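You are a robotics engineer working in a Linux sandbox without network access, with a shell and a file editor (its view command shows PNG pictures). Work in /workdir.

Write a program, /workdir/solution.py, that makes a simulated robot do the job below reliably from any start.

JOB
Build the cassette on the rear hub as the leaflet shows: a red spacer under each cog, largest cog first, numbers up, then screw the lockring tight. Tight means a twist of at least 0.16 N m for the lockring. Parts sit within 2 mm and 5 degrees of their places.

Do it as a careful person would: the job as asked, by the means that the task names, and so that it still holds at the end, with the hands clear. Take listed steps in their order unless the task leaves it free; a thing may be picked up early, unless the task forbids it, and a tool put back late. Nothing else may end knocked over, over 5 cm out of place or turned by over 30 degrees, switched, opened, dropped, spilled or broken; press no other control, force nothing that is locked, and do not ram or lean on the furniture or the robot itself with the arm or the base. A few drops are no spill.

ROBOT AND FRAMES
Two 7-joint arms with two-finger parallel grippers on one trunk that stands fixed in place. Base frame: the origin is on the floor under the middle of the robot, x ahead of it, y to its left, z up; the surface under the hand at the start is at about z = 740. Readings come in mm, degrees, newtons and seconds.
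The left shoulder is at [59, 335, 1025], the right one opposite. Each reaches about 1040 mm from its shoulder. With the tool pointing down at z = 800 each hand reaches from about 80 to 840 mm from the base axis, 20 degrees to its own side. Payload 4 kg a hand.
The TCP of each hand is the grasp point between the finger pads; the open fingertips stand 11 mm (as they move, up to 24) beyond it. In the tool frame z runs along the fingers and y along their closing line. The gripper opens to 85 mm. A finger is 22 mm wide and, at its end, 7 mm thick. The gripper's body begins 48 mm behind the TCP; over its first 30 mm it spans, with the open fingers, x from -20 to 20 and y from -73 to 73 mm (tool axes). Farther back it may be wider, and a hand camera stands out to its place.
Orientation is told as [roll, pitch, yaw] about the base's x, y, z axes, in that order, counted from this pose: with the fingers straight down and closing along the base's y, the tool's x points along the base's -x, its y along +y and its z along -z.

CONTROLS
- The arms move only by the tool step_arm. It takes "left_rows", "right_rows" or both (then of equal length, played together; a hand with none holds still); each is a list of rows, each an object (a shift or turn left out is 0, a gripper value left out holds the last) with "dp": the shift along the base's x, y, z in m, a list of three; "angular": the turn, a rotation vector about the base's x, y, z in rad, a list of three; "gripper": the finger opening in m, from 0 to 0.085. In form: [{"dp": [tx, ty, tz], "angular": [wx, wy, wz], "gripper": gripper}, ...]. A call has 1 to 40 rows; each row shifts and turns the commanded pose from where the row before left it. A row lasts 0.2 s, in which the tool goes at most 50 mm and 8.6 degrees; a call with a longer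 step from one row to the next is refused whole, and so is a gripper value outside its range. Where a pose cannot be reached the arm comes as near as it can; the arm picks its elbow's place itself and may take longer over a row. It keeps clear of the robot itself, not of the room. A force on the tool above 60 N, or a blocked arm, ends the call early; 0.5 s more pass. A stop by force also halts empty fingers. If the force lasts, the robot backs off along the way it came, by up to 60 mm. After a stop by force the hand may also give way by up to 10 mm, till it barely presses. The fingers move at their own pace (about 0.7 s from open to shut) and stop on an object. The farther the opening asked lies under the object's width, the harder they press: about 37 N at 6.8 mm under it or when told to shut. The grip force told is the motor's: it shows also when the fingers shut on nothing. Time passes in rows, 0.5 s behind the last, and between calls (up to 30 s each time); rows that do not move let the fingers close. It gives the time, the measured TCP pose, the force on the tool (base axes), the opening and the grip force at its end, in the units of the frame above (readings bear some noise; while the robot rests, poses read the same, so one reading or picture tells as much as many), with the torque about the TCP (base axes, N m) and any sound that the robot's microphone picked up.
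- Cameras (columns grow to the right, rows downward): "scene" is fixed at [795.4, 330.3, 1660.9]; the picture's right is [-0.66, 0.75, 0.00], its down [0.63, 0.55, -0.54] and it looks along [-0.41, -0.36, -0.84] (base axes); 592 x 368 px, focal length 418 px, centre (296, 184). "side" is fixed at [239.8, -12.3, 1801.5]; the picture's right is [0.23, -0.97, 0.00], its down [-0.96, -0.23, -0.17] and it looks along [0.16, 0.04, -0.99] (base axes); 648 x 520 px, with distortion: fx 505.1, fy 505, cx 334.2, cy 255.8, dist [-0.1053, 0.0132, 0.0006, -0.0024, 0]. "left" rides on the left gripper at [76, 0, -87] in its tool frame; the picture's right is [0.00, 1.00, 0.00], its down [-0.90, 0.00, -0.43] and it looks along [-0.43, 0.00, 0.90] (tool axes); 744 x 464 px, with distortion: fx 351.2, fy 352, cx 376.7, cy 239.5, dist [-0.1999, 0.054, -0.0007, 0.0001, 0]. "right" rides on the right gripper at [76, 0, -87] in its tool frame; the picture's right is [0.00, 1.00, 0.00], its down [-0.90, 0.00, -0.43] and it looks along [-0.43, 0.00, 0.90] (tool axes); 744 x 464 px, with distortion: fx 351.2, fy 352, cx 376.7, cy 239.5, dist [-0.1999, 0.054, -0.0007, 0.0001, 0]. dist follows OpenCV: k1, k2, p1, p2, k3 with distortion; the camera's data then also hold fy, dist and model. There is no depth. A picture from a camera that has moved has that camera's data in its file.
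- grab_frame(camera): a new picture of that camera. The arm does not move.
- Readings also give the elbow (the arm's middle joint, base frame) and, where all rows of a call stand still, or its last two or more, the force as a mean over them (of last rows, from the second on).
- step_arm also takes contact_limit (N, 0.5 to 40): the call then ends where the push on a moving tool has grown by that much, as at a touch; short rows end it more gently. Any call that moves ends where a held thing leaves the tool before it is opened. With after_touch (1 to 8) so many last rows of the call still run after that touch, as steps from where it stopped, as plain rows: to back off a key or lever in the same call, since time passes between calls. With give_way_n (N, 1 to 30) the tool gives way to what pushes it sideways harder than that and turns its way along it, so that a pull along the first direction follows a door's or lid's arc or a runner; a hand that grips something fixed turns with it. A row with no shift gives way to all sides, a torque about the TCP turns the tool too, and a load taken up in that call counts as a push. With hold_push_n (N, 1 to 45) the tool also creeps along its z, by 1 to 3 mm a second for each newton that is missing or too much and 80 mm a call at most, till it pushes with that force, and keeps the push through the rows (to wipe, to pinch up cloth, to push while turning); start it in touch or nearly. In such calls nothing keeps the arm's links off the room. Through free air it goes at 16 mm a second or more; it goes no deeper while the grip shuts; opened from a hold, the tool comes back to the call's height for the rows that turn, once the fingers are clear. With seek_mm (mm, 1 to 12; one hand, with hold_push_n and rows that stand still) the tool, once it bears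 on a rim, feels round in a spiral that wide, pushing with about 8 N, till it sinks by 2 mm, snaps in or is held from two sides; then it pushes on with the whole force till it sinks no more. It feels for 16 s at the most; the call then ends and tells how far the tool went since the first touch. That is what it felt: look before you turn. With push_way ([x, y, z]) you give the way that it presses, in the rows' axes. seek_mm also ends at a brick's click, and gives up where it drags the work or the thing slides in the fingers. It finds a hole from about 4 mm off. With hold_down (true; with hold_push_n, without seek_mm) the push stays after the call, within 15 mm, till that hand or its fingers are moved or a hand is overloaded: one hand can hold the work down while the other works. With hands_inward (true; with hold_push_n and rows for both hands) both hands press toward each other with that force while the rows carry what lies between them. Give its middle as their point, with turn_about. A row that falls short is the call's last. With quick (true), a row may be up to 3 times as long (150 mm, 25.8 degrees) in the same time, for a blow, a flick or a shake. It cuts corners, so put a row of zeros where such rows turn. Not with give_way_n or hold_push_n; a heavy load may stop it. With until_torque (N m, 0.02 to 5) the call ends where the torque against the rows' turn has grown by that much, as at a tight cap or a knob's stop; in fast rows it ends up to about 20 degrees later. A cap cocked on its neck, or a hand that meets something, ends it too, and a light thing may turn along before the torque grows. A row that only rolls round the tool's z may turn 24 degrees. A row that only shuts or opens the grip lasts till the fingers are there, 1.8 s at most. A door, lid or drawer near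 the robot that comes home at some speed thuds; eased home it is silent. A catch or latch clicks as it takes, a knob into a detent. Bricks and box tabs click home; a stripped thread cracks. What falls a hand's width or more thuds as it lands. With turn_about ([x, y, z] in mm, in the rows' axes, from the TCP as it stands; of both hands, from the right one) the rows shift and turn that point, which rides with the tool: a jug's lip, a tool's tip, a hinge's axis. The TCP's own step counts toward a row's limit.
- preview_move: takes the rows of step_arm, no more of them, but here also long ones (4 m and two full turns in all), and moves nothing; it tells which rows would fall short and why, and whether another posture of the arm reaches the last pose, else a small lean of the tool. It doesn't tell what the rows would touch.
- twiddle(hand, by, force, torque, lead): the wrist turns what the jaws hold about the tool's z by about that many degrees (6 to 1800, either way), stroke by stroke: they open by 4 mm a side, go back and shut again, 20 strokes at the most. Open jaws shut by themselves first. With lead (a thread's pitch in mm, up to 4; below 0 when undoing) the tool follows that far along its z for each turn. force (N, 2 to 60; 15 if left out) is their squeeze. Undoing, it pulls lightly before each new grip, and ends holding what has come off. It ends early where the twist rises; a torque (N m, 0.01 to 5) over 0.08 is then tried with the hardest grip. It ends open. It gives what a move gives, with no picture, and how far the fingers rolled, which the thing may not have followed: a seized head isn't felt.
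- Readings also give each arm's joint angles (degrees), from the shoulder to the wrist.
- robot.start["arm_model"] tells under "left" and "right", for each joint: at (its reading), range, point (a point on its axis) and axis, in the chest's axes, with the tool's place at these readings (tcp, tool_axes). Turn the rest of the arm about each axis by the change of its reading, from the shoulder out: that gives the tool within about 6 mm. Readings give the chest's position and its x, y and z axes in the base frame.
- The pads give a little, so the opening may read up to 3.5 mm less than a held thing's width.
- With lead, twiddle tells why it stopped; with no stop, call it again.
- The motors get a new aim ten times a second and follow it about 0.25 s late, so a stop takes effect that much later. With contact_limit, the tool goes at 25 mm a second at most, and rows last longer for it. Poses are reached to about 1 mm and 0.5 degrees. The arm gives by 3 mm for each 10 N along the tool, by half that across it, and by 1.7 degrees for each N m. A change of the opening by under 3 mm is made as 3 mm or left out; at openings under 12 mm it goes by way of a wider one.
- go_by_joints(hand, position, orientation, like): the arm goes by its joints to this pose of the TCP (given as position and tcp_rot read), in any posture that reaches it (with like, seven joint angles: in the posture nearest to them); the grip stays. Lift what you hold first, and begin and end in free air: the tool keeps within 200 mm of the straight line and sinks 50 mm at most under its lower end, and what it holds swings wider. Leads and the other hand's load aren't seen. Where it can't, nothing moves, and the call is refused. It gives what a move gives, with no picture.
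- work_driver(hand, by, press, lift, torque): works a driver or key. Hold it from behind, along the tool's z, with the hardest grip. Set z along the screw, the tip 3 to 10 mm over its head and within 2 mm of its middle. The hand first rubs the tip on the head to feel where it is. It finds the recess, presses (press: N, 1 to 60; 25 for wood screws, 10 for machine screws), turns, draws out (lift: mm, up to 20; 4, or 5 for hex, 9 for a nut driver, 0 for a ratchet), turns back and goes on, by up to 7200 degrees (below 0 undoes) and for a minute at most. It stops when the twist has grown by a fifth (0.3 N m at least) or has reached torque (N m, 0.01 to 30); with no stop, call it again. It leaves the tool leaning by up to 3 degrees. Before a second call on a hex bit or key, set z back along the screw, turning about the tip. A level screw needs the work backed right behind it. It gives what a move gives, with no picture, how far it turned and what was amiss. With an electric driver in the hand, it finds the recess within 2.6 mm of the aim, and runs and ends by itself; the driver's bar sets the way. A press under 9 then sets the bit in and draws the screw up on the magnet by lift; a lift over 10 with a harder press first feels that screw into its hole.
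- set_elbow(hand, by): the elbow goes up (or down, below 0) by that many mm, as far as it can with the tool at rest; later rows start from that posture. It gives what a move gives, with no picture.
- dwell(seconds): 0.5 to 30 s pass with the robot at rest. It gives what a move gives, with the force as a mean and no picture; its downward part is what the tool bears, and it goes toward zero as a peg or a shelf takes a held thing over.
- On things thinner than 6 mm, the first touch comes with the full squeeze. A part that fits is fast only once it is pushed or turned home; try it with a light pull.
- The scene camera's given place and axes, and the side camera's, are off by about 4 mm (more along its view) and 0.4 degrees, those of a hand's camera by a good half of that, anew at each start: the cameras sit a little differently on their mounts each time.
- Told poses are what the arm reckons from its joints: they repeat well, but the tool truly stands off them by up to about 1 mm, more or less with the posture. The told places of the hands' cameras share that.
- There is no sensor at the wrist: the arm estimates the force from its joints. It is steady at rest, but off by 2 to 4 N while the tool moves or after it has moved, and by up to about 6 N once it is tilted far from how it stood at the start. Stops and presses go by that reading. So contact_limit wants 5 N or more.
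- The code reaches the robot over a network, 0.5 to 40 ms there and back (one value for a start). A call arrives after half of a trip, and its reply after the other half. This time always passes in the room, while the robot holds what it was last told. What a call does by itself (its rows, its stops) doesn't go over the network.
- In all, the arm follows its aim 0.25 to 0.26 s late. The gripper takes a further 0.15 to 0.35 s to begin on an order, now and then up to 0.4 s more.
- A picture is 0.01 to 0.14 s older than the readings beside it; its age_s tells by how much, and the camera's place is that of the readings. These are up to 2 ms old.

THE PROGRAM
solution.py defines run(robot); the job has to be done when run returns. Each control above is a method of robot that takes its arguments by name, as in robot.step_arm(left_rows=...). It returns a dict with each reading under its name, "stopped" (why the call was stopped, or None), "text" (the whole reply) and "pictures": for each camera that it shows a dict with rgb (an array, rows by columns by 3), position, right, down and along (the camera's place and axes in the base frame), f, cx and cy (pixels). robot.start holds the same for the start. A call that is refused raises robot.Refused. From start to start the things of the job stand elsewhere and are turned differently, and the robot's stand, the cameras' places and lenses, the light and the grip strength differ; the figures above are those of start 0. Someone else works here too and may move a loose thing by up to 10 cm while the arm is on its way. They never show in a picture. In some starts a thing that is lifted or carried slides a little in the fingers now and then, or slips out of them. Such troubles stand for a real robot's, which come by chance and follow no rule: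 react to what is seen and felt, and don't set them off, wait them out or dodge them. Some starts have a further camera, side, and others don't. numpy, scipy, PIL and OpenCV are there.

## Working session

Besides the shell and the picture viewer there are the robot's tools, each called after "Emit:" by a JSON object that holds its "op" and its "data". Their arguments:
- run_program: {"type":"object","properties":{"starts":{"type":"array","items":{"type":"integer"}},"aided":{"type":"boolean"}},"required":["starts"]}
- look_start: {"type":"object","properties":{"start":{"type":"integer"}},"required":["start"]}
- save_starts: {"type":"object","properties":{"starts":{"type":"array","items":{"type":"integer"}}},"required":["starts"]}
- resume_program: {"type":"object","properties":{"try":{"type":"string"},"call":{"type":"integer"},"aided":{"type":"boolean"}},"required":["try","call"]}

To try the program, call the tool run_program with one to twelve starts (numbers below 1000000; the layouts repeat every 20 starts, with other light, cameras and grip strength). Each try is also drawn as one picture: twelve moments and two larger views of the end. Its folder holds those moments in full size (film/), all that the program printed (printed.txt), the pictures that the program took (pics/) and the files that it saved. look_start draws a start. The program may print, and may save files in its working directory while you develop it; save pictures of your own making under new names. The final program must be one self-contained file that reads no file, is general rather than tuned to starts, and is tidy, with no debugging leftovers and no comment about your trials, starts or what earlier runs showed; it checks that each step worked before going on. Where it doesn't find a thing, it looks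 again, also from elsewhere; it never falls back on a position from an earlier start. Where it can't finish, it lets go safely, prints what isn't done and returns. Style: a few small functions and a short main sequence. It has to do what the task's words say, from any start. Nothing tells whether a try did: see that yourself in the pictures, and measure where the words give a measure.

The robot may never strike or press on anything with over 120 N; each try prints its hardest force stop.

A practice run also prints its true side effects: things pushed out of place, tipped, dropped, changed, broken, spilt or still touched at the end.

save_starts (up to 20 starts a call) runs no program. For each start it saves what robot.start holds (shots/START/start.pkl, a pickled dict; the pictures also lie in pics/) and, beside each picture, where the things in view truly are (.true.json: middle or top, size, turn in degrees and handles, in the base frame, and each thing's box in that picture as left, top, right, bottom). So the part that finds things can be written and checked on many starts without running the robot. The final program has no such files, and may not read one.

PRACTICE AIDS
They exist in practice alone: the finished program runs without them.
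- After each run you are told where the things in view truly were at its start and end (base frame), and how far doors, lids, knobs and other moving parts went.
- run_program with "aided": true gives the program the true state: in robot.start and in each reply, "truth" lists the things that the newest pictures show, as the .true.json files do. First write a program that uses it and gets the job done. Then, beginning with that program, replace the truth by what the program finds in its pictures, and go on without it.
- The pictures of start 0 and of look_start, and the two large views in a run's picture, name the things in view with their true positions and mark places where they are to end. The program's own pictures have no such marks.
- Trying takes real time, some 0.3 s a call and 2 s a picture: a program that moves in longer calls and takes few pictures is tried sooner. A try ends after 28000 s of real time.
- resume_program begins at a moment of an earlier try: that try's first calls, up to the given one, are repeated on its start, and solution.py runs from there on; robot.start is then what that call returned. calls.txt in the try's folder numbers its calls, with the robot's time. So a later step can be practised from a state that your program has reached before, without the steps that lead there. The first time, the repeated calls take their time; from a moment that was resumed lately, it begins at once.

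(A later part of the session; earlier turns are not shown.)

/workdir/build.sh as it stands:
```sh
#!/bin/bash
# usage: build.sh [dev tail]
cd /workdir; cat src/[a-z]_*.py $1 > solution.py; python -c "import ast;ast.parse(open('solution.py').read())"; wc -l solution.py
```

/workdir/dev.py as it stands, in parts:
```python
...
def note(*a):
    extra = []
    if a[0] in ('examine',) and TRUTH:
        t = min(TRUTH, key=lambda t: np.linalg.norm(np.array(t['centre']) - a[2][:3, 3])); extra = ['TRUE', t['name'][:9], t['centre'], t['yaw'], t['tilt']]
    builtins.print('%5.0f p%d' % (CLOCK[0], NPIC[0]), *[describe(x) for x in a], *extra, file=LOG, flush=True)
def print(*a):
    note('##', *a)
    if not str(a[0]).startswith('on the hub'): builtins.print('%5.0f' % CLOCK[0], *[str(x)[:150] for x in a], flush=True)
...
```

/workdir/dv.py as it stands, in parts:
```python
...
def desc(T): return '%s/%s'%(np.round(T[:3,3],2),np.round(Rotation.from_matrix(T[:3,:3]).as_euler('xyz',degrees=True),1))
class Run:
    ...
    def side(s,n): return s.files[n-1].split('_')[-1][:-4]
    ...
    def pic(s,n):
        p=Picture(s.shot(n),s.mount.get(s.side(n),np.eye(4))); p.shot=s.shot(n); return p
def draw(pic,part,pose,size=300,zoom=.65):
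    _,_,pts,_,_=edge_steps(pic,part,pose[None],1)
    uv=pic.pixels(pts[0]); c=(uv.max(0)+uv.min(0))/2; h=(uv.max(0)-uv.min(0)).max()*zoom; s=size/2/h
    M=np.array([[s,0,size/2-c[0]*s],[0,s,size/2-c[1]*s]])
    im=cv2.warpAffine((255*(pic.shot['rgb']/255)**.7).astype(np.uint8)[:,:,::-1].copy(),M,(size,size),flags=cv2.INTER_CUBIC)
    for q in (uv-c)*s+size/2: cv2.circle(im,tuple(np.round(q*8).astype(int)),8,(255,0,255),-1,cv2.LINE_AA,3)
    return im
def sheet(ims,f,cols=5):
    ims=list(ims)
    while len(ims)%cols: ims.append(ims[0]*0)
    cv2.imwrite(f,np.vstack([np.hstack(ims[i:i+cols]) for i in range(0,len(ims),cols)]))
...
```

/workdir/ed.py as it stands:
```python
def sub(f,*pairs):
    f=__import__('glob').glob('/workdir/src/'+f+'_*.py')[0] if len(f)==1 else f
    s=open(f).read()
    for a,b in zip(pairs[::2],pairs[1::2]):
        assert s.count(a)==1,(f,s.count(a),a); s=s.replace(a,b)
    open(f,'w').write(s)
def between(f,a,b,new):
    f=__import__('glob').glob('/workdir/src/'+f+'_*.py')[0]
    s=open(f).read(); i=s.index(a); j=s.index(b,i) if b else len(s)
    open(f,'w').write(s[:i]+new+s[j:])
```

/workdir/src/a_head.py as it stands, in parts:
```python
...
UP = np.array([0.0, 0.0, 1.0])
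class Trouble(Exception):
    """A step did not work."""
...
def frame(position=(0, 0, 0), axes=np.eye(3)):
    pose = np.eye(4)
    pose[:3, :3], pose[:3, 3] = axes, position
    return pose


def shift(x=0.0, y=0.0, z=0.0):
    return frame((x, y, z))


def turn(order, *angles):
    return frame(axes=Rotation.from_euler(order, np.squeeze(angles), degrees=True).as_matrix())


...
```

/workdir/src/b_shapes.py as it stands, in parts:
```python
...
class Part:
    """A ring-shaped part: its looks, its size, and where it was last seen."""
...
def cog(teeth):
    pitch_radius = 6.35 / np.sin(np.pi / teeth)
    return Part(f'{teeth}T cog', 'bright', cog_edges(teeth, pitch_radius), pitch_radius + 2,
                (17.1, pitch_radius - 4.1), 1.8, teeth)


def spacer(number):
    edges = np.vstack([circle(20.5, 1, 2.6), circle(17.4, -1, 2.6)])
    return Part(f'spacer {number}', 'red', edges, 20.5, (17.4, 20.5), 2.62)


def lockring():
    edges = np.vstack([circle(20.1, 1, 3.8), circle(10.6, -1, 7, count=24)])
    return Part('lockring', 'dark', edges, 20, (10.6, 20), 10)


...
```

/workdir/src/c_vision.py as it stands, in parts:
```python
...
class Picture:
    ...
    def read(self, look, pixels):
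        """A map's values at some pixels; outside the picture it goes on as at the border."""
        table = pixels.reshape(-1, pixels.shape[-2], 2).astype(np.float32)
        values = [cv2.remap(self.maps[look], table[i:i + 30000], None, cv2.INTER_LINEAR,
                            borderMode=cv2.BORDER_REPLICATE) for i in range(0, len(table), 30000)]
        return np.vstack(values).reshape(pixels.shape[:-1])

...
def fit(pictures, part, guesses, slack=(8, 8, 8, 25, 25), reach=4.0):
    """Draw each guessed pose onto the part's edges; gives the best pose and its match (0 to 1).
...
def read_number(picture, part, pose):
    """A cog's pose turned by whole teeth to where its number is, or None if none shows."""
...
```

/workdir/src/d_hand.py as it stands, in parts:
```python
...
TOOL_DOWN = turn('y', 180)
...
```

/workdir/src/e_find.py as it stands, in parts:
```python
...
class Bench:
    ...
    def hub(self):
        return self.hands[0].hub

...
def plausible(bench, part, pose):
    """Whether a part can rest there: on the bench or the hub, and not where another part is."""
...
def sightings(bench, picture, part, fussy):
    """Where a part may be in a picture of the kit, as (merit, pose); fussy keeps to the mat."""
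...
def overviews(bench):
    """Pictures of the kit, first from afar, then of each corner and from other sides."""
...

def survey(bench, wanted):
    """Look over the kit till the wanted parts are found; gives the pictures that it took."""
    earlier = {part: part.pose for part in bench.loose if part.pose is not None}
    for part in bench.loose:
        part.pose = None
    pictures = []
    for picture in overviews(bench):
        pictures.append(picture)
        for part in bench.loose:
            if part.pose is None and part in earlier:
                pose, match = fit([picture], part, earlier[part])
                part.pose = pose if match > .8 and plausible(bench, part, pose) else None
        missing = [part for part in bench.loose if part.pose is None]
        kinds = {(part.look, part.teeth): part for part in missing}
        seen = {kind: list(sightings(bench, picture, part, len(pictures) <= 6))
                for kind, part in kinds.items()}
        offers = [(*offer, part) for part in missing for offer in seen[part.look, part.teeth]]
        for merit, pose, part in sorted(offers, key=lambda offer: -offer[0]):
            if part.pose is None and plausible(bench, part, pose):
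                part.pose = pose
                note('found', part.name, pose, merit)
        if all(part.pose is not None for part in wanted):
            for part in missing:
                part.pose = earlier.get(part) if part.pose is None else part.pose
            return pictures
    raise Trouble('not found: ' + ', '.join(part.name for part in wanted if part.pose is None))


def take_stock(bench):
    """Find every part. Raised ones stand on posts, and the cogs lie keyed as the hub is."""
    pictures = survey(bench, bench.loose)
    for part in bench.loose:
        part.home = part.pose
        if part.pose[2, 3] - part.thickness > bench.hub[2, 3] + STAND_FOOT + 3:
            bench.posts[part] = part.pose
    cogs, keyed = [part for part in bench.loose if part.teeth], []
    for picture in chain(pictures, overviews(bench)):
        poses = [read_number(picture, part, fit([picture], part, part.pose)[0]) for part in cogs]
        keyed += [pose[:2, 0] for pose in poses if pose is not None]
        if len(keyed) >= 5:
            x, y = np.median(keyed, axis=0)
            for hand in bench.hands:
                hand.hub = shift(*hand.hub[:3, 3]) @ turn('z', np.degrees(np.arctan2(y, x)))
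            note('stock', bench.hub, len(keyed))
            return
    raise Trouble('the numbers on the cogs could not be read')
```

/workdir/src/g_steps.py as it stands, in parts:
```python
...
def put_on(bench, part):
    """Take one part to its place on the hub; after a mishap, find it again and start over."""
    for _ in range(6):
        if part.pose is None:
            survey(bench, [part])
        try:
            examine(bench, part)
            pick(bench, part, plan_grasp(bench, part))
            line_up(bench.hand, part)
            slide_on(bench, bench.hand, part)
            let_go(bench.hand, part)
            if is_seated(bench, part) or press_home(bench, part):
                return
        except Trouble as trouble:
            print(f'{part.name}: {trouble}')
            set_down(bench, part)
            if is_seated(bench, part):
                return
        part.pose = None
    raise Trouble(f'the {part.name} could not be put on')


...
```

```bash
cd /workdir && python - <<'EOF'
from ed import *
between('e',"def survey","def take_stock",'''def survey(bench):
    """Look over the kit till every loose part has a place; gives the pictures that it took."""
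    pictures, views = [], overviews(bench)
    while missing := [part for part in bench.loose if part.pose is None]:
        pictures.append(next(views, None))
        if pictures[-1] is None:
            raise Trouble('not found: ' + ', '.join(part.name for part in missing))
        kinds = {(part.look, part.teeth): part for part in missing}
        seen = {kind: list(sightings(bench, pictures[-1], part, fussy=len(pictures) <= 6))
                for kind, part in kinds.items()}
        offers = [(*offer, part) for part in missing for offer in seen[part.look, part.teeth]]
        for merit, pose, part in sorted(offers, key=lambda offer: -offer[0]):
            if part.pose is None and plausible(bench, part, pose):
                part.pose = pose
                note('found', part.name, pose, merit)
    return pictures


''')
sub('e',"survey(bench, bench.loose)","survey(bench)")
sub('g',"""        if part.pose is None:
            survey(bench, [part])
""","""        survey(bench)
""")
EOF
./build.sh dev.py
```

```text
930 solution.py
```

Emit:
{"op": "run_program", "data": {"starts": [40], "aided": true}}

```text
start 40: the program ran to its end; ended at 866 s after 527 calls; force stops 0; side effects: none; picture: runs/029_start40/film.png
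truly, at the start (base frame, mm): cassette spacer middle [374.0, 207.0, 755.0], turned -90.0 degrees; twenty-one-tooth cog middle [570.0, 186.0, 761.0], turned -90.0 degrees; cassette spacer middle [374.0, 138.0, 755.0], turned -90.0 degrees; nineteen-tooth cog middle [635.0, 90.0, 761.0], turned -90.0 degrees; cassette spacer middle [374.0, 69.0, 755.0], turned -90.0 degrees; seventeen-tooth cog middle [635.0, -88.0, 761.0], turned -90.0 degrees; cassette spacer middle [374.0, 0.0, 755.0], turned -90.0 degrees; sixteen-tooth cog middle [568.0, -190.0, 761.0], turned -90.0 degrees; cassette spacer middle [374.0, -69.0, 755.0], turned -90.0 degrees; fifteen-tooth cog middle [458.0, 198.0, 761.0], turned -90.0 degrees; cassette spacer middle [374.0, -138.0, 755.0], turned -90.0 degrees; fourteen-tooth cog middle [462.0, 103.0, 761.0], turned -90.0 degrees; cassette spacer middle [374.0, -207.0, 755.0], turned -90.0 degrees; thirteen-tooth cog middle [462.0, -103.0, 761.0], turned -90.0 degrees; cassette spacer middle [442.0, 0.0, 755.0], turned -90.0 degrees; twelve-tooth cog middle [458.0, -198.0, 761.0], turned -90.0 degrees
truly, at the end (base frame, mm): cassette spacer middle [525.0, 0.0, 880.0], turned -91.0 degrees; twenty-one-tooth cog middle [525.0, 0.0, 856.0], turned -91.0 degrees; cassette spacer middle [525.0, 0.0, 875.0], turned -91.0 degrees; nineteen-tooth cog middle [525.0, 0.0, 860.0], turned -90.0 degrees; cassette spacer middle [525.0, 0.0, 867.0], turned -92.0 degrees; seventeen-tooth cog middle [525.0, 0.0, 864.0], turned -91.0 degrees; cassette spacer middle [525.0, 0.0, 858.0], turned -90.0 degrees; sixteen-tooth cog middle [525.0, 0.0, 869.0], turned -91.0 degrees; cassette spacer middle [525.0, 0.0, 862.0], turned -90.0 degrees; fifteen-tooth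 cog middle [525.0, 0.0, 873.0], turned -91.0 degrees; cassette spacer middle [525.0, 0.0, 871.0], turned -90.0 degrees; fourteen-tooth cog middle [525.0, 1.0, 878.0], turned -90.0 degrees; cassette spacer middle [525.0, 0.0, 884.0], turned -90.0 degrees; thirteen-tooth cog middle [525.0, 0.0, 882.0], turned -90.0 degrees; cassette spacer middle [525.0, 0.0, 853.0], turned -92.0 degrees; twelve-tooth cog middle [525.0, 0.0, 887.0], turned -91.0 degrees
sim 866 s, real 1138 s, 82 pictures
```

```bash
cd /workdir; grep -v " cap \| number \|plan " runs/029*/log.txt | cut -c1-170 | sed 's/TRUE.*//' | awk 'NR>4' | tail -n +18
```

```text
   58 p13 stock [524.8, 0.6, 894.4]/[0.0, 0.0, 0.0] 8
   72 p15 examine spacer 1 [441.8, 0.5, 756.7]/[0.1, -0.8, 0.5] 1.0 [1.0, 0.9994214177131653] 
   79 p15 picked [442.0, 0.0, 768.7]/[-0.1, -0.6, 0.6] 40.9 [-0.2, 0.3, 0.4]
   87 p16 load [-0.8, 0.3, 1.4]/[-0.0, 0.5, 0.1] 0.9
   90 p16 aim [0.4, -0.7, -1.9]/[-0.0, 0.1, 0.3]
   91 p16 depth 3.58 [0.3, -1.1, 0.0]
   96 p16 down 32.38 [-0.5, 0.4, -35.8]/[-0.0, 0.1, -0.2]
  100 p17 seated [-0.3, -0.0, 0.8]/[-1.0, -1.2, 0.0] 0.59
  100 p17 ## on the hub: spacer 1
  103 p19 examine 21T cog [569.4, 186.5, 762.1]/[0.0, 0.1, 0.0] 1.0 [1.0, 1.0] 
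  114 p19 picked [586.8, 194.3, 766.3]/[-0.1, -0.2, 25.5] 86.8 [4.3, 0.0, 1.0]
  122 p20 load [-1.3, -0.5, 0.4]/[0.3, 0.6, -2.7] 0.87
  125 p20 aim [-0.6, -0.8, -3.6]/[0.0, 0.0, 0.1]
  127 p20 depth 3.82 [0.6, 0.1, -0.2]
  130 p20 down 33.42 [0.5, -0.3, -37.6]/[0.0, 0.0, 0.1]
  137 p21 seated [-0.1, 0.0, 1.0]/[0.1, 0.0, -0.5] 0.9
  137 p21 ## on the hub: 21T cog
  144 p23 examine spacer 2 [373.2, 1.9, 757.3]/[-0.2, 0.5, 0.1] 1.0 [1.0, 0.9949522614479065] 
  154 p23 picked [372.9, 2.4, 769.3]/[0.5, 0.3, 100.4] 40.9 [2.0, 0.7, -0.9]
  162 p24 load [-0.5, -0.5, 1.0]/[-0.1, -0.3, 0.2] 0.97
  164 p24 aim [0.2, 0.7, -1.9]/[0.1, 0.4, 0.2]
  166 p24 depth 4.56 [0.2, -0.4, -0.5]
  170 p24 down 23.55 [-0.2, -0.3, -26.9]/[-0.1, -0.3, -0.3]
  180 p25 seated [0.1, -0.1, 0.6]/[-0.8, -1.7, -0.0] 0.59
  180 p25 ## on the hub: spacer 2
  187 p27 examine 19T cog [634.1, 90.6, 762.8]/[0.1, 0.3, 19.0] 1.0 [1.0, 0.9922729730606079] 
  194 p27 picked [634.5, 90.6, 767.8]/[0.0, 0.2, 19.0] 80.9 [1.1, 0.0, 2.2]
  202 p28 load [0.3, 0.6, -0.7]/[0.1, -0.4, 0.0] 0.77
  205 p28 aim [-1.0, 0.6, -3.0]/[-0.2, -0.3, 0.0]
  207 p28 depth 4.53 [0.7, 0.4, 0.0]
  210 p28 down 26.83 [0.1, -0.5, -31.0]/[0.2, -0.1, 0.0]
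  214 p29 seated [-0.2, -0.3, 1.1]/[-0.0, -0.3, -0.1] 0.8
  214 p29 ## on the hub: 19T cog
  221 p31 examine spacer 3 [373.4, -67.5, 757.6]/[-0.4, 2.0, -0.6] 1.0 [1.0, 0.9959601759910583] 
  232 p31 picked [373.3, -67.5, 770.7]/[-1.6, 0.9, -60.7] 41.2 [1.8, 1.3, 1.8]
  239 p32 load [-0.1, -0.5, 0.1]/[0.2, -1.4, -0.5] 0.97
  242 p32 aim [-0.3, 0.1, -1.7]/[-0.2, 0.1, 0.4]
  244 p32 depth 4.05 [-1.7, -1.0, 0.6]
  246 p32 down 20.36 [-0.1, -0.4, -23.7]/[-0.2, 0.1, -0.1]
  252 p33 seated [0.2, -0.0, 6.1]/[-3.4, 1.8, 0.1] 0.6
  261 p33 pressed -31.09 [2.4, -1.6, 2.2]
  263 p33 ## on the hub: spacer 3
  266 p35 examine 17T cog [634.0, -85.8, 763.2]/[0.3, 0.5, 21.2] 0.99 [1.0, 0.9848670959472656] 
  273 p35 picked [635.0, -85.6, 770.1]/[-0.2, 0.7, -10.4] 72.9 [0.8, -0.3, 2.0]
  281 p36 load [1.2, 0.6, -1.4]/[0.9, -1.4, 0.3] 0.79
  283 p37 load [-0.1, 0.3, 0.1]/[-0.2, 0.6, -0.1] 0.85
  286 p37 aim [0.6, -0.3, -3.0]/[0.3, -0.0, 0.1]
  288 p37 depth 0.82 [1.2, -0.2, 1.6]
  293 p37 sought 22.21 [-0.0, 0.0, -26.4]/[0.7, -0.5, 0.0]
  294 p37 down 22.21 [-0.0, 0.0, -26.4]/[0.8, -0.6, 0.0]
  298 p38 seated [-0.2, 0.2, 0.5]/[-0.0, -0.4, -0.1] 0.78
  298 p38 ## on the hub: 17T cog
  305 p40 examine spacer 4 [373.8, 69.6, 756.9]/[0.4, -0.9, 0.1] 1.0 [1.0, 1.0] 
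  311 p40 picked [373.9, 69.0, 769.3]/[0.3, -0.8, 0.2] 40.9 [1.6, 0.3, -0.7]
  319 p41 load [-0.6, -0.4, 1.2]/[-0.3, 1.8, 0.1] 0.86
  321 p41 aim [-0.2, -0.6, -2.3]/[0.4, 0.2, 0.1]
  323 p41 depth 3.3 [1.7, -0.6, -1.4]
  325 p41 down 14.3 [-0.5, -0.1, -17.7]/[-0.1, 0.0, -0.4]
  330 p42 seated [0.0, -0.1, 1.1]/[-0.1, -0.8, -0.0] 0.6
  330 p42 ## on the hub: spacer 4
  336 p44 examine 16T cog [567.4, -188.0, 762.7]/[0.1, 0.4, 0.0] 1.0 [1.0, 0.9996292591094971] 
  343 p44 picked [567.5, -188.5, 769.7]/[-0.1, -0.1, -22.5] 68.6 [2.2, -0.6, 0.7]
  352 p45 load [1.1, -0.3, -1.6]/[-0.0, -1.1, 0.0] 0.85
  354 p45 aim [0.3, -0.3, -2.8]/[0.1, -0.2, 0.0]
  356 p45 depth 4.13 [1.3, 0.6, 1.3]
  358 p45 down 17.33 [0.8, 0.1, -21.5]/[0.0, 0.1, 0.1]
  363 p46 seated [-0.2, -0.1, 0.4]/[-0.2, -0.1, -0.3] 0.78
  363 p46 ## on the hub: 16T cog
  366 p48 examine spacer 5 [373.8, -136.4, 756.9]/[-0.1, 0.9, -0.0] 1.0 [1.0, 1.0] 
  377 p48 picked [373.4, -136.5, 769.2]/[-0.9, 0.2, -80.3] 40.9 [1.5, 1.2, -0.7]
  386 p49 load [-0.4, -0.0, 1.2]/[-0.1, -0.6, -0.1] 0.98
  389 p49 aim [0.1, 0.6, -2.8]/[0.1, 0.1, 0.3]
  390 p49 depth 3.19 [1.3, -2.0, 0.0]
  392 p49 down 10.09 [-0.1, 0.2, -13.5]/[0.1, 0.1, -0.2]
  398 p50 seated [0.1, 0.0, 0.6]/[-1.7, -1.6, 0.0] 0.61
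  398 p50 ## on the hub: spacer 5
  404 p52 examine 15T cog [457.4, 198.3, 761.7]/[0.1, -0.1, -0.0] 1.0 [1.0, 0.9997434020042419] 
  411 p52 picked [457.5, 198.0, 769.9]/[0.2, -0.2, 24.2] 64.7 [0.6, 0.2, -0.5]
  420 p53 load [0.6, 0.3, -0.5]/[-0.7, 1.1, 0.0] 0.86
  422 p53 aim [0.7, -0.7, -2.5]/[0.1, -0.3, 0.1]
  424 p53 depth 4.39 [1.3, -0.1, -2.1]
  426 p53 down 11.29 [0.6, 0.0, -15.5]/[-0.1, 0.0, 0.1]
  430 p54 seated [-0.2, -0.4, -0.2]/[0.4, -0.6, 0.2] 0.81
  430 p54 ## on the hub: 15T cog
  434 p56 examine spacer 6 [373.9, 138.4, 756.6]/[-0.4, -0.5, 0.0] 1.0 [1.0, 1.0] 
  441 p56 picked [374.1, 138.5, 768.6]/[-0.6, -0.2, 0.4] 40.9 [1.1, -2.1, 0.8]
  449 p57 load [0.0, 0.4, 0.4]/[1.0, 1.3, -0.6] 0.87
  452 p57 aim [-0.1, 0.0, -1.3]/[-0.0, 0.1, -0.1]
  454 p57 depth 4.74 [1.3, -0.6, -0.8]
  455 p57 down 5.54 [0.1, 0.2, -8.9]/[0.2, -0.4, 0.5]
  459 p58 seated [0.1, -0.0, 0.8]/[-0.9, -0.8, -0.0] 0.64
  459 p58 ## on the hub: spacer 6
  462 p60 examine 14T cog [461.1, 103.3, 763.5]/[-0.0, 0.4, 25.7] 0.98 [1.0, 0.9682280421257019] 
  469 p60 picked [461.5, 102.7, 773.6]/[0.0, 0.7, 25.7] 60.7 [0.8, -0.5, 0.6]
  477 p61 load [0.3, 0.1, -1.8]/[0.0, -2.3, -0.1] 0.86
  479 p61 aim [0.7, 0.4, -3.2]/[0.0, -0.1, -0.2]
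  481 p61 depth 3.78 [0.9, 0.8, -0.9]
  482 p61 down 8.99 [0.0, -0.1, -13.2]/[-0.0, -0.2, -0.2]
  487 p62 seated [-0.2, -0.4, 0.2]/[0.2, -0.9, 0.0] 0.78
  487 p62 ## on the hub: 14T cog
  490 p64 examine spacer 7 [373.5, 207.5, 757.7]/[0.1, 0.7, 0.2] 1.0 [1.0, 0.9940347671508789] 
  501 p64 picked [373.7, 207.4, 770.2]/[0.8, -0.2, 80.3] 40.9 [-0.2, 0.2, 0.3]
  510 p65 load [-0.6, -1.1, 1.0]/[-0.2, -0.6, 0.3] 0.98
  512 p65 aim [0.4, 0.2, -2.0]/[-0.1, 0.2, 0.2]
  514 p65 depth 1.69 [1.3, -2.5, 2.3]
  515 p65 down 1.6 [-0.2, -0.8, -5.0]/[0.1, -0.4, 0.2]
  521 p66 seated [0.0, -0.1, 0.5]/[0.2, -1.1, -0.0] 0.7
  521 p66 ## on the hub: spacer 7
  527 p68 examine 13T cog [461.6, -101.4, 761.6]/[-0.2, 0.1, 0.0] 1.0 [1.0, 1.0] 
  534 p68 picked [461.4, -101.4, 773.2]/[-0.3, 0.0, 0.3] 56.8 [1.9, 0.1, 0.5]
  542 p69 load [0.9, 0.4, -0.2]/[1.1, -0.9, -0.0] 0.89
  545 p69 aim [-0.2, -0.1, -2.7]/[-0.0, 0.2, -0.1]
  547 p69 depth 1.25 [-1.3, -0.7, 3.1]
  564 p69 sought 4.25 [0.6, -0.1, -8.4]/[1.2, 0.1, 1.4]
  564 p69 down 4.25 [0.8, 0.1, -8.4]/[1.1, 0.1, 0.5]
  570 p70 seated [-0.0, 0.2, 0.3]/[-0.1, -0.7, 0.5] 0.87
  570 p70 ## on the hub: 13T cog
  574 p72 examine spacer 8 [373.9, -205.6, 757.5]/[0.2, 1.2, 0.1] 1.0 [1.0, 1.0] 
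  585 p72 picked [374.5, -205.4, 775.2]/[-0.7, 0.4, -79.8] 40.9 [1.8, 0.4, -0.9]
  593 p73 load [0.5, 0.2, 0.4]/[0.2, -1.7, -0.9] 0.99
  596 p73 aim [-0.3, 0.2, -1.8]/[-0.3, -0.0, 0.4]
  597 p73 depth 3.19 [0.9, 0.3, 1.2]
  598 p73 down 3.4 [-0.1, 0.1, -6.8]/[0.1, -0.2, -0.1]
  604 p74 seated [0.2, -0.2, -0.0]/[0.1, 1.0, -0.0] 0.82
  604 p74 ## on the hub: spacer 8
  607 p76 examine 12T cog [457.4, -196.5, 762.1]/[1.0, 0.3, 0.1] 1.0 [1.0, 1.0] 
  614 p76 picked [458.1, -197.3, 778.8]/[1.0, 0.4, -30.0] 52.8 [1.8, 0.6, 0.4]
  622 p77 load [1.0, -0.1, -0.7]/[-1.7, -2.2, -0.2] 0.86
  625 p77 aim [-0.4, 0.6, -2.9]/[-0.1, 0.1, -0.0]
  626 p77 depth 0.9 [1.1, 1.2, 2.5]
  642 p77 sought 3.8 [1.3, -0.3, -8.0]/[-0.2, 0.5, -1.2]
  643 p77 down 3.8 [1.3, -0.2, -8.0]/[-0.2, 0.5, -1.1]
  647 p78 seated [0.0, 0.0, 0.2]/[0.1, 0.1, -1.1] 0.82
  647 p78 ## on the hub: 12T cog
  654 p80 examine lockring [641.7, 0.8, 757.2]/[0.9, -1.7, -1.6] 0.97 [0.9665095806121826, 0.9641062617301941] 
  661 p80 picked [640.9, 0.0, 771.6]/[-0.1, -2.1, 38.4] 39.9 [0.6, -0.2, 0.1]
  667 p81 load [-0.3, 0.4, -0.0]/[1.1, -1.3, -0.1] 0.85
  674 p81 aim [0.2, 0.4, 4.9]/[0.1, 0.1, 0.2]
  674 p81 depth 0.74 [0.7, -1.4, -1.3]
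  679 p82 seated [0.1, -0.0, -1.8]/[0.3, -1.5, 0.0] 0.75
  679 p82 ## on the hub: lockring
  726 p82 twiddle None [524.9, 0.1, 914.8]/[0.3, -0.2, -35.7] 58.4
  772 p82 twiddle the grip shut on nothing [526.8, -0.8, 923.2]/[-0.2, 0.8, 133.7] 0.0
  784 p82 twists [0.01, 0.11, 0.11, 0.08, -0.09, 0.09]
  836 p82 twiddle the twist at the wrist rose to the torque asked for [524.8, -0.1, 912.7]/[0.5, -0.4, 46.2] 58.4
  853 p82 twists [0.78, 0.64, 0.66, 0.6, 0.7, 0.7]
  862 p82 pressed -0.03 [0.4, 0.4, 1.0]
```

View /workdir/runs/029_start40/film.png

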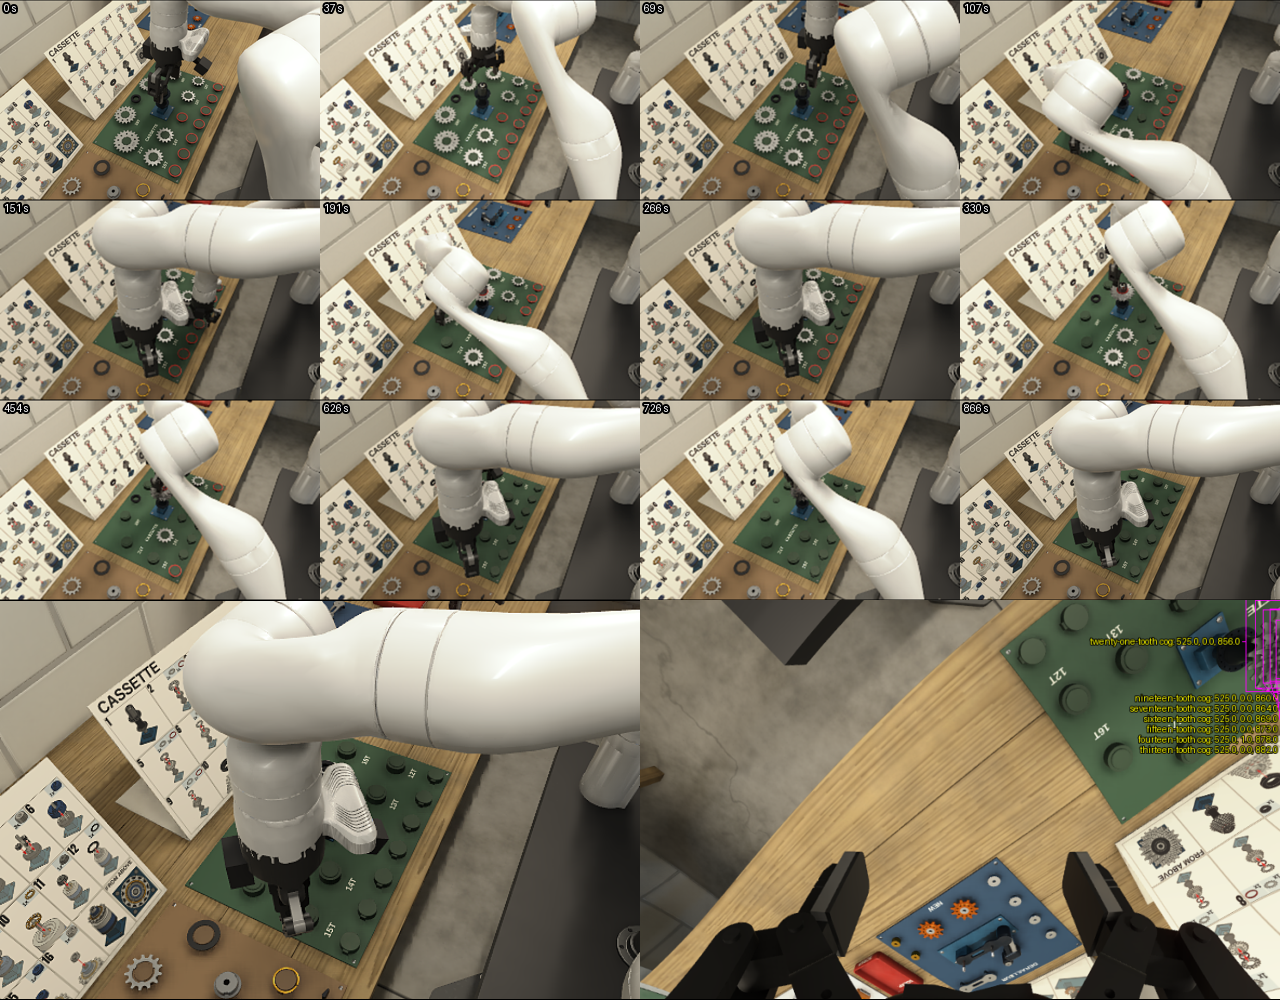

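```bash
cd /workdir && tail -52 runs/029*/calls.txt | awk '{printf "%s:%s:%s ",$1,$2,$4}'; echo; ls -la --time-style=full-iso runs/029*/pics | awk '{print $7,$9}' | grep png | sed -n '1,6p;80,90p'; grep -h " number " runs/029*/log.txt | awk '{print $2,$4,$6,$7,$8}' | tr '\n' ';'
```

```text
476:667.1:step_arm 477:667.2:grab_frame 478:672.0:step_arm 479:672.7:step_arm 480:673.5:step_arm 481:674.4:step_arm 482:676.0:step_arm 483:677.2:step_arm 484:679.2:step_arm 485:679.2:grab_frame 486:684.0:step_arm 487:684.9:step_arm 488:687.1:step_arm 489:726.0:twiddle 490:726.9:step_arm 491:732.6:step_arm 492:733.6:step_arm 493:735.7:step_arm 494:771.7:twiddle 495:772.9:step_arm 496:775.0:step_arm 497:776.7:step_arm 498:777.7:step_arm 499:778.6:step_arm 500:779.5:step_arm 501:780.5:step_arm 502:781.4:step_arm 503:782.4:step_arm 504:784.1:step_arm 505:785.0:step_arm 506:786.4:step_arm 507:787.3:step_arm 508:789.5:step_arm 509:836.3:twiddle 510:837.2:step_arm 511:840.8:step_arm 512:841.7:step_arm 513:843.9:step_arm 514:845.6:step_arm 515:846.5:step_arm 516:847.5:step_arm 517:848.4:step_arm 518:849.4:step_arm 519:850.3:step_arm 520:851.2:step_arm 521:852.8:step_arm 522:853.7:step_arm 523:857.9:step_arm 524:859.0:step_arm 525:862.1:step_arm 526:863.0:step_arm 527:865.6:step_arm 
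00:00:00.000000000 000_left.png
00:00:00.000000000 000_right.png
00:00:00.000000000 000_scene.png
00:00:00.000000000 000_side.png
00:00:00.000000000 003_right.png
00:00:00.000000000 006_right.png
00:00:00.000000000 488_right.png
00:00:00.000000000 498_right.png
00:00:00.000000000 509_right.png
00:00:00.000000000 513_left.png
00:00:00.000000000 515_left.png
00:00:00.000000000 526_left.png
00:00:00.000000000 534_left.png
p13 21T [0.5, 0.92] 20;p13 19T [0.7, 0.94] 0;p13 17T [0.43, 0.88] 0;p13 16T [0.56, 0.95] 0;p13 15T [0.39, 0.93] 0;p13 14T [0.37, 0.92] 13;p13 13T [0.54, 0.96] 0;p13 12T [0.84, 0.92] 0;p19 21T [0.37, 0.95] 0;p19 21T [0.27, 0.93] 0;p20 21T [0.34, 0.94] 0;p21 21T [0.3, 0.95] 0;p27 19T [0.58, 0.94] 18;p27 19T [0.48, 0.93] 18;p28 19T [0.43, 0.91] 0;p29 19T [0.48, 0.93] 0;p35 17T [0.28, 0.96] 16;p35 17T [0.25, 0.95] 16;p36 17T [0.27, 0.94] 0;p37 17T [0.21, 0.94] 0;p38 17T [0.25, 0.95] 0;p44 16T [0.43, 0.93] 0;p44 16T [0.37, 0.93] 0;p45 16T [0.37, 0.92] 0;p46 16T [0.4, 0.94] 0;p52 15T [0.45, 0.93] 0;p52 15T [0.43, 0.92] 0;p53 15T [0.26, 0.91] 0;p54 15T [0.4, 0.94] 0;p60 14T [0.66, 0.94] 13;p60 14T [0.38, 0.9] 13;p61 14T [0.35, 0.87] 0;p62 14T [0.41, 0.89] 0;p68 13T [0.38, 0.94] 0;p68 13T [0.47, 0.92] 0;p69 13T [0.5, 0.87] 0;p70 13T [0.49, 0.93] 0;p76 12T [0.53, 0.96] 0;p76 12T [0.41, 0.94] 0;p77 12T [0.57, 0.92] 0;p78 12T [0.47, 0.88] 0;
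```

```bash
cd /workdir && cat > solution.py <<'EOF'
import numpy as np, time
def run(robot):
    def p(tag,o): print(tag,o['clock'],o['left_position'],o['left_tcp_rot'],o['left_contact_force'],o['left_ft_torque'],o['left_finger_gap'],o['left_joint angles'][6],o['stopped'],[l for l in o['text'].split('\n') if ':' not in l[:26] or 'roll' in l or 'turn' in l][:3])
    p('start',robot.start)
    for k in range(10):
        t=time.time(); o=robot.twiddle(hand='left',by=180,force=30,torque=.35,lead=1.0); p('tw %.0f'%(time.time()-t),o)
        if o['stopped']: break
EOF
```

```text
(no output)
```

Emit:
{"op": "resume_program", "data": {"try": "029_start40", "call": 488}}

```text
start 40: the program ran to its end; ended at 807 s after 6 calls; force stops 0; side effects: lockring is still touched; picture: runs/030_start40/film.png
truly, at the start (base frame, mm): cassette spacer middle [374.0, 207.0, 755.0], turned -90.0 degrees; twenty-one-tooth cog middle [570.0, 186.0, 761.0], turned -90.0 degrees; cassette spacer middle [374.0, 138.0, 755.0], turned -90.0 degrees; nineteen-tooth cog middle [635.0, 90.0, 761.0], turned -90.0 degrees; cassette spacer middle [374.0, 69.0, 755.0], turned -90.0 degrees; seventeen-tooth cog middle [635.0, -88.0, 761.0], turned -90.0 degrees; cassette spacer middle [374.0, 0.0, 755.0], turned -90.0 degrees; sixteen-tooth cog middle [568.0, -190.0, 761.0], turned -90.0 degrees; cassette spacer middle [374.0, -69.0, 755.0], turned -90.0 degrees; fifteen-tooth cog middle [458.0, 198.0, 761.0], turned -90.0 degrees; cassette spacer middle [374.0, -138.0, 755.0], turned -90.0 degrees; fourteen-tooth cog middle [462.0, 103.0, 761.0], turned -90.0 degrees; cassette spacer middle [374.0, -207.0, 755.0], turned -90.0 degrees; thirteen-tooth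 cog middle [462.0, -103.0, 761.0], turned -90.0 degrees; cassette spacer middle [442.0, 0.0, 755.0], turned -90.0 degrees; twelve-tooth cog middle [458.0, -198.0, 761.0], turned -90.0 degrees
truly, at the end (base frame, mm): cassette spacer middle [525.0, 0.0, 880.0], turned -91.0 degrees; twenty-one-tooth cog middle [525.0, 0.0, 856.0], turned -91.0 degrees; cassette spacer middle [525.0, 0.0, 875.0], turned -91.0 degrees; nineteen-tooth cog middle [525.0, 0.0, 860.0], turned -90.0 degrees; cassette spacer middle [525.0, 0.0, 867.0], turned -92.0 degrees; seventeen-tooth cog middle [525.0, 0.0, 864.0], turned -91.0 degrees; cassette spacer middle [525.0, 0.0, 858.0], turned -90.0 degrees; sixteen-tooth cog middle [525.0, 0.0, 869.0], turned -91.0 degrees; cassette spacer middle [525.0, 0.0, 862.0], turned -90.0 degrees; fifteen-tooth cog middle [525.0, 0.0, 873.0], turned -91.0 degrees; cassette spacer middle [525.0, 0.0, 871.0], turned -90.0 degrees; fourteen-tooth cog middle [525.0, 1.0, 878.0], turned -90.0 degrees; cassette spacer middle [525.0, 0.0, 884.0], turned -90.0 degrees; thirteen-tooth cog middle [525.0, 0.0, 882.0], turned -90.0 degrees; cassette spacer middle [525.0, 0.0, 853.0], turned -92.0 degrees; twelve-tooth cog middle [525.0, 0.0, 887.0], turned -91.0 degrees
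start 687.1 [525.2, 0.3, 915.1] [0.3, 0.0, 144.4] [1.7, -0.5, -0.2] [0.22, 0.15, 0.01] 55.1 -6.7 None ["left joints allow a turn about the tool's z of: [210.0, -210.0]"]
tw 7 697.0 [524.7, 0.3, 915.2] [0.0, -0.1, -35.8] [0.8, -1.5, -0.8] [0.33, 0.06, -0.01] 58.4 155.4 None ['fingers rolled: 180.0']
tw 16 724.0 [524.9, -0.1, 914.9] [0.2, -0.1, -35.7] [0.1, -0.1, -1.2] [0.04, 0.07, -0.1] 58.4 155.9 None ['fingers rolled: 180.0']
tw 15 750.6 [524.7, 0.4, 914.4] [0.1, -0.4, -36.0] [0.3, -0.6, -0.1] [0.14, -0.05, 0.06] 58.4 156.5 None ['fingers rolled: 180.0']
tw 16 777.3 [524.7, 0.6, 914.5] [-0.4, -0.6, -35.8] [0.2, -1.1, -0.5] [0.15, -0.19, 0.06] 58.4 156.8 None ['fingers rolled: 180.0']
tw 16 803.9 [525.3, 0.5, 915.2] [-0.8, -0.7, -35.6] [0.4, -1.3, -1.1] [0.2, 0.1, -0.04] 58.1 157.0 None ['fingers rolled: 180.0']
tw 2 806.6 [526.5, 2.0, 919.1] [-0.9, -0.5, -35.9] [0.2, -0.5, -0.3] [0.08, 0.01, -0.01] 0.0 157.9 the jaws are shut, and hold nothing ['fingers rolled: 0.0']
```

```bash
cd /workdir && cat > t3.py <<'EOF'
exec(open('dv.py').read())
R=Run('029*')
def pose_of(l):
    m=re.search(r'(\[[^\]]*\])/(\[[^\]]*\])',l); return shift(*json.loads(m[1]))@turn('xyz',json.loads(m[2]))
for l in R.log:
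    if ' examine ' in l:
        n=int(l.split()[1][1:]); w=l.split()[3]
        part=spacer(1) if w=='spacer' else lockring() if w=='lockring' else cog(int(w[:2]))
        T=pose_of(l); P=[R.pic(n-1),R.pic(n)]
        s=[fit([p],part,T)[0] for p in P]
        print(w,R.side(n),T[2,3],[np.round(x[2,3]-T[2,3],1) for x in s],[round(np.linalg.norm(p.pose[:3,3]-T[:3,3])) for p in P])
EOF
python t3.py
```

```text
spacer left 756.7 [np.float64(-0.6), np.float64(0.1)] [287, 176]
21T left 762.1 [np.float64(1.1), np.float64(0.3)] [275, 160]
spacer right 757.3 [np.float64(-3.3), np.float64(-0.5)] [284, 176]
19T left 762.8 [np.float64(0.1), np.float64(-0.1)] [278, 169]
spacer right 757.6 [np.float64(-1.8), np.float64(-1.0)] [283, 174]
17T right 763.2 [np.float64(-0.5), np.float64(-0.9)] [278, 170]
spacer left 756.9 [np.float64(0.1), np.float64(0.5)] [284, 175]
16T right 762.7 [np.float64(0.3), np.float64(-0.5)] [279, 173]
spacer right 756.9 [np.float64(-1.7), np.float64(-0.3)] [285, 175]
15T left 761.7 [np.float64(1.4), np.float64(0.6)] [279, 174]
spacer left 756.6 [np.float64(-0.3), np.float64(0.5)] [284, 177]
14T left 763.5 [np.float64(0.1), np.float64(-0.6)] [278, 173]
spacer left 757.7 [np.float64(-1.8), np.float64(-0.6)] [283, 175]
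13T right 761.6 [np.float64(1.3), np.float64(0.4)] [280, 177]
spacer right 757.5 [np.float64(-2.2), np.float64(-1.2)] [284, 178]
12T right 762.1 [np.float64(0.6), np.float64(0.1)] [280, 180]
lockring left 757.2 [np.float64(-2.8), np.float64(-0.0)] [283, 178]
```

```bash
cd /workdir && cat > t4.py <<'EOF'
exec(open('dv.py').read())
R=Run('029*')
def pose_of(l,k=0):
    m=re.findall(r'(\[[^\]]*\])/(\[[^\]]*\])',l)[k]; return shift(*json.loads(m[0]))@turn('xyz',json.loads(m[1]))
CAM=np.linalg.inv(frame([76,0,-87],np.column_stack([[0,1,0],[-.9,0,-.43],[-.43,0,.9]])))
ims=[];cases=[]
for l in R.log:
    if ' examine ' in l:
        n=int(l.split()[1][1:]); w=l.split()[3]; T=pose_of(l); 
        part=spacer(1) if w=='spacer' else lockring() if w=='lockring' else cog(int(w[:2]))
        if part.teeth: T=read_number(R.pic(n),part,T)
        ex=R.pic(n)
    if ' plan ' in l: plan=pose_of(l)@TOOL_DOWN
    if ' picked ' in l:
        tool=pose_of(l)@TOOL_DOWN; load=np.linalg.inv(tool)@T; first=True
    if ' load ' in l and first:
        first=False; n=int(l.split()[1][1:]); p=R.pic(n)
        got=fit([p],part,shift(*R.hub[R.side(n)][:3,3]+UP*(part.thickness+.5+40*(w=='lockring'))))[0]
        prior=got@np.linalg.inv(pose_of(l)); cases.append((w,R.side(n),part,p,prior))
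pickle.dump(cases,open('inhand.pkl','wb'))
for w,side,part,p,prior in cases:
    out=[]
    for keep in (slice(None),slice(0,-48) if part.teeth else slice(0,48)):
        q=Part(part.name,part.look,part.edges[keep],part.radius,part.band,part.thickness,part.teeth)
        out.append(desc(np.linalg.inv(prior)@fit([p],q,prior)[0]))
    print(w,side,*out)
    if w in('17T','12T','lockring') or len(ims)==0: ims.append(draw(p,part,prior,380))
sheet(ims,'v/a.png',4)
EOF
python t4.py
```

```text
spacer left [-0.82  0.3   1.43]/[-0.   0.5 -0. ] [-0.2   0.33 -0.22]/[-0.2 -0.4  0. ]
21T left [-1.3 -0.5  0.4]/[ 0.3  0.6 -2.7] [-1.25 -0.48  0.29]/[ 0.3  0.6 -2.7]
spacer right [-0.5 -0.5  1. ]/[-0.1 -0.3  0. ] [-0.55  0.11 -0.12]/[0.8 0.1 0. ]
19T left [ 0.3  0.6 -0.7]/[ 0.1 -0.4  0. ] [ 0.29  0.61 -0.72]/[ 0.1 -0.4 -0. ]
spacer right [-0.11 -0.49  0.14]/[ 0.2 -1.4 -0. ] [ 0.35 -0.91 -1.03]/[-1.8 -1.1  0. ]
17T right [ 1.2  0.6 -1.4]/[ 0.9 -1.4  0.3] [ 1.24  0.55 -1.5 ]/[ 0.9 -1.3  0.3]
spacer left [-0.59 -0.4   1.19]/[-0.3  1.8 -0. ] [ 0.17 -0.38 -0.59]/[-0.2  1.  -0. ]
16T right [ 1.1 -0.3 -1.6]/[-0.  -1.1 -0. ] [ 1.31 -0.38 -1.86]/[ 0. -1. -0.]
spacer right [-0.4  0.   1.2]/[-0.1 -0.6  0. ] [-0.09 -0.81 -0.35]/[-1.7 -0.   0. ]
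15T left [ 0.6  0.3 -0.5]/[-0.7  1.1  0. ] [ 0.74  0.39 -0.79]/[-0.7  1.   0. ]
spacer left [0.08 0.41 0.28]/[1.  1.1 0. ] [ 0.43  0.43 -0.88]/[0.9 0.7 0. ]
14T left [ 0.3  0.1 -1.8]/[ 0.  -2.3 -0.1] [ 0.59  0.25 -2.33]/[ 0.1 -2.6 -0.1]
spacer left [-0.6  -1.12  1.03]/[-0.2 -0.6  0. ] [-0.38 -0.26 -0.72]/[ 1.4 -0.5 -0. ]
13T right [ 0.9  0.4 -0.2]/[ 1.1 -0.9  0. ] [ 1.    0.41 -0.37]/[ 1.1 -0.8  0. ]
spacer right [0.49 0.2  0.4 ]/[ 0.2 -1.7  0. ] [ 0.68 -0.28 -0.84]/[-1.4 -1.7  0. ]
12T right [ 1.   -0.1  -0.69]/[-1.7 -2.2 -0.2] [ 1.06 -0.15 -0.89]/[-1.7 -2.3 -0.2]
lockring left [-0.27  0.42 -0.06]/[ 1.1 -1.3 -0. ] [ 0.24  0.8  -0.6 ]/[ 1.1 -0.6 -0. ]
```

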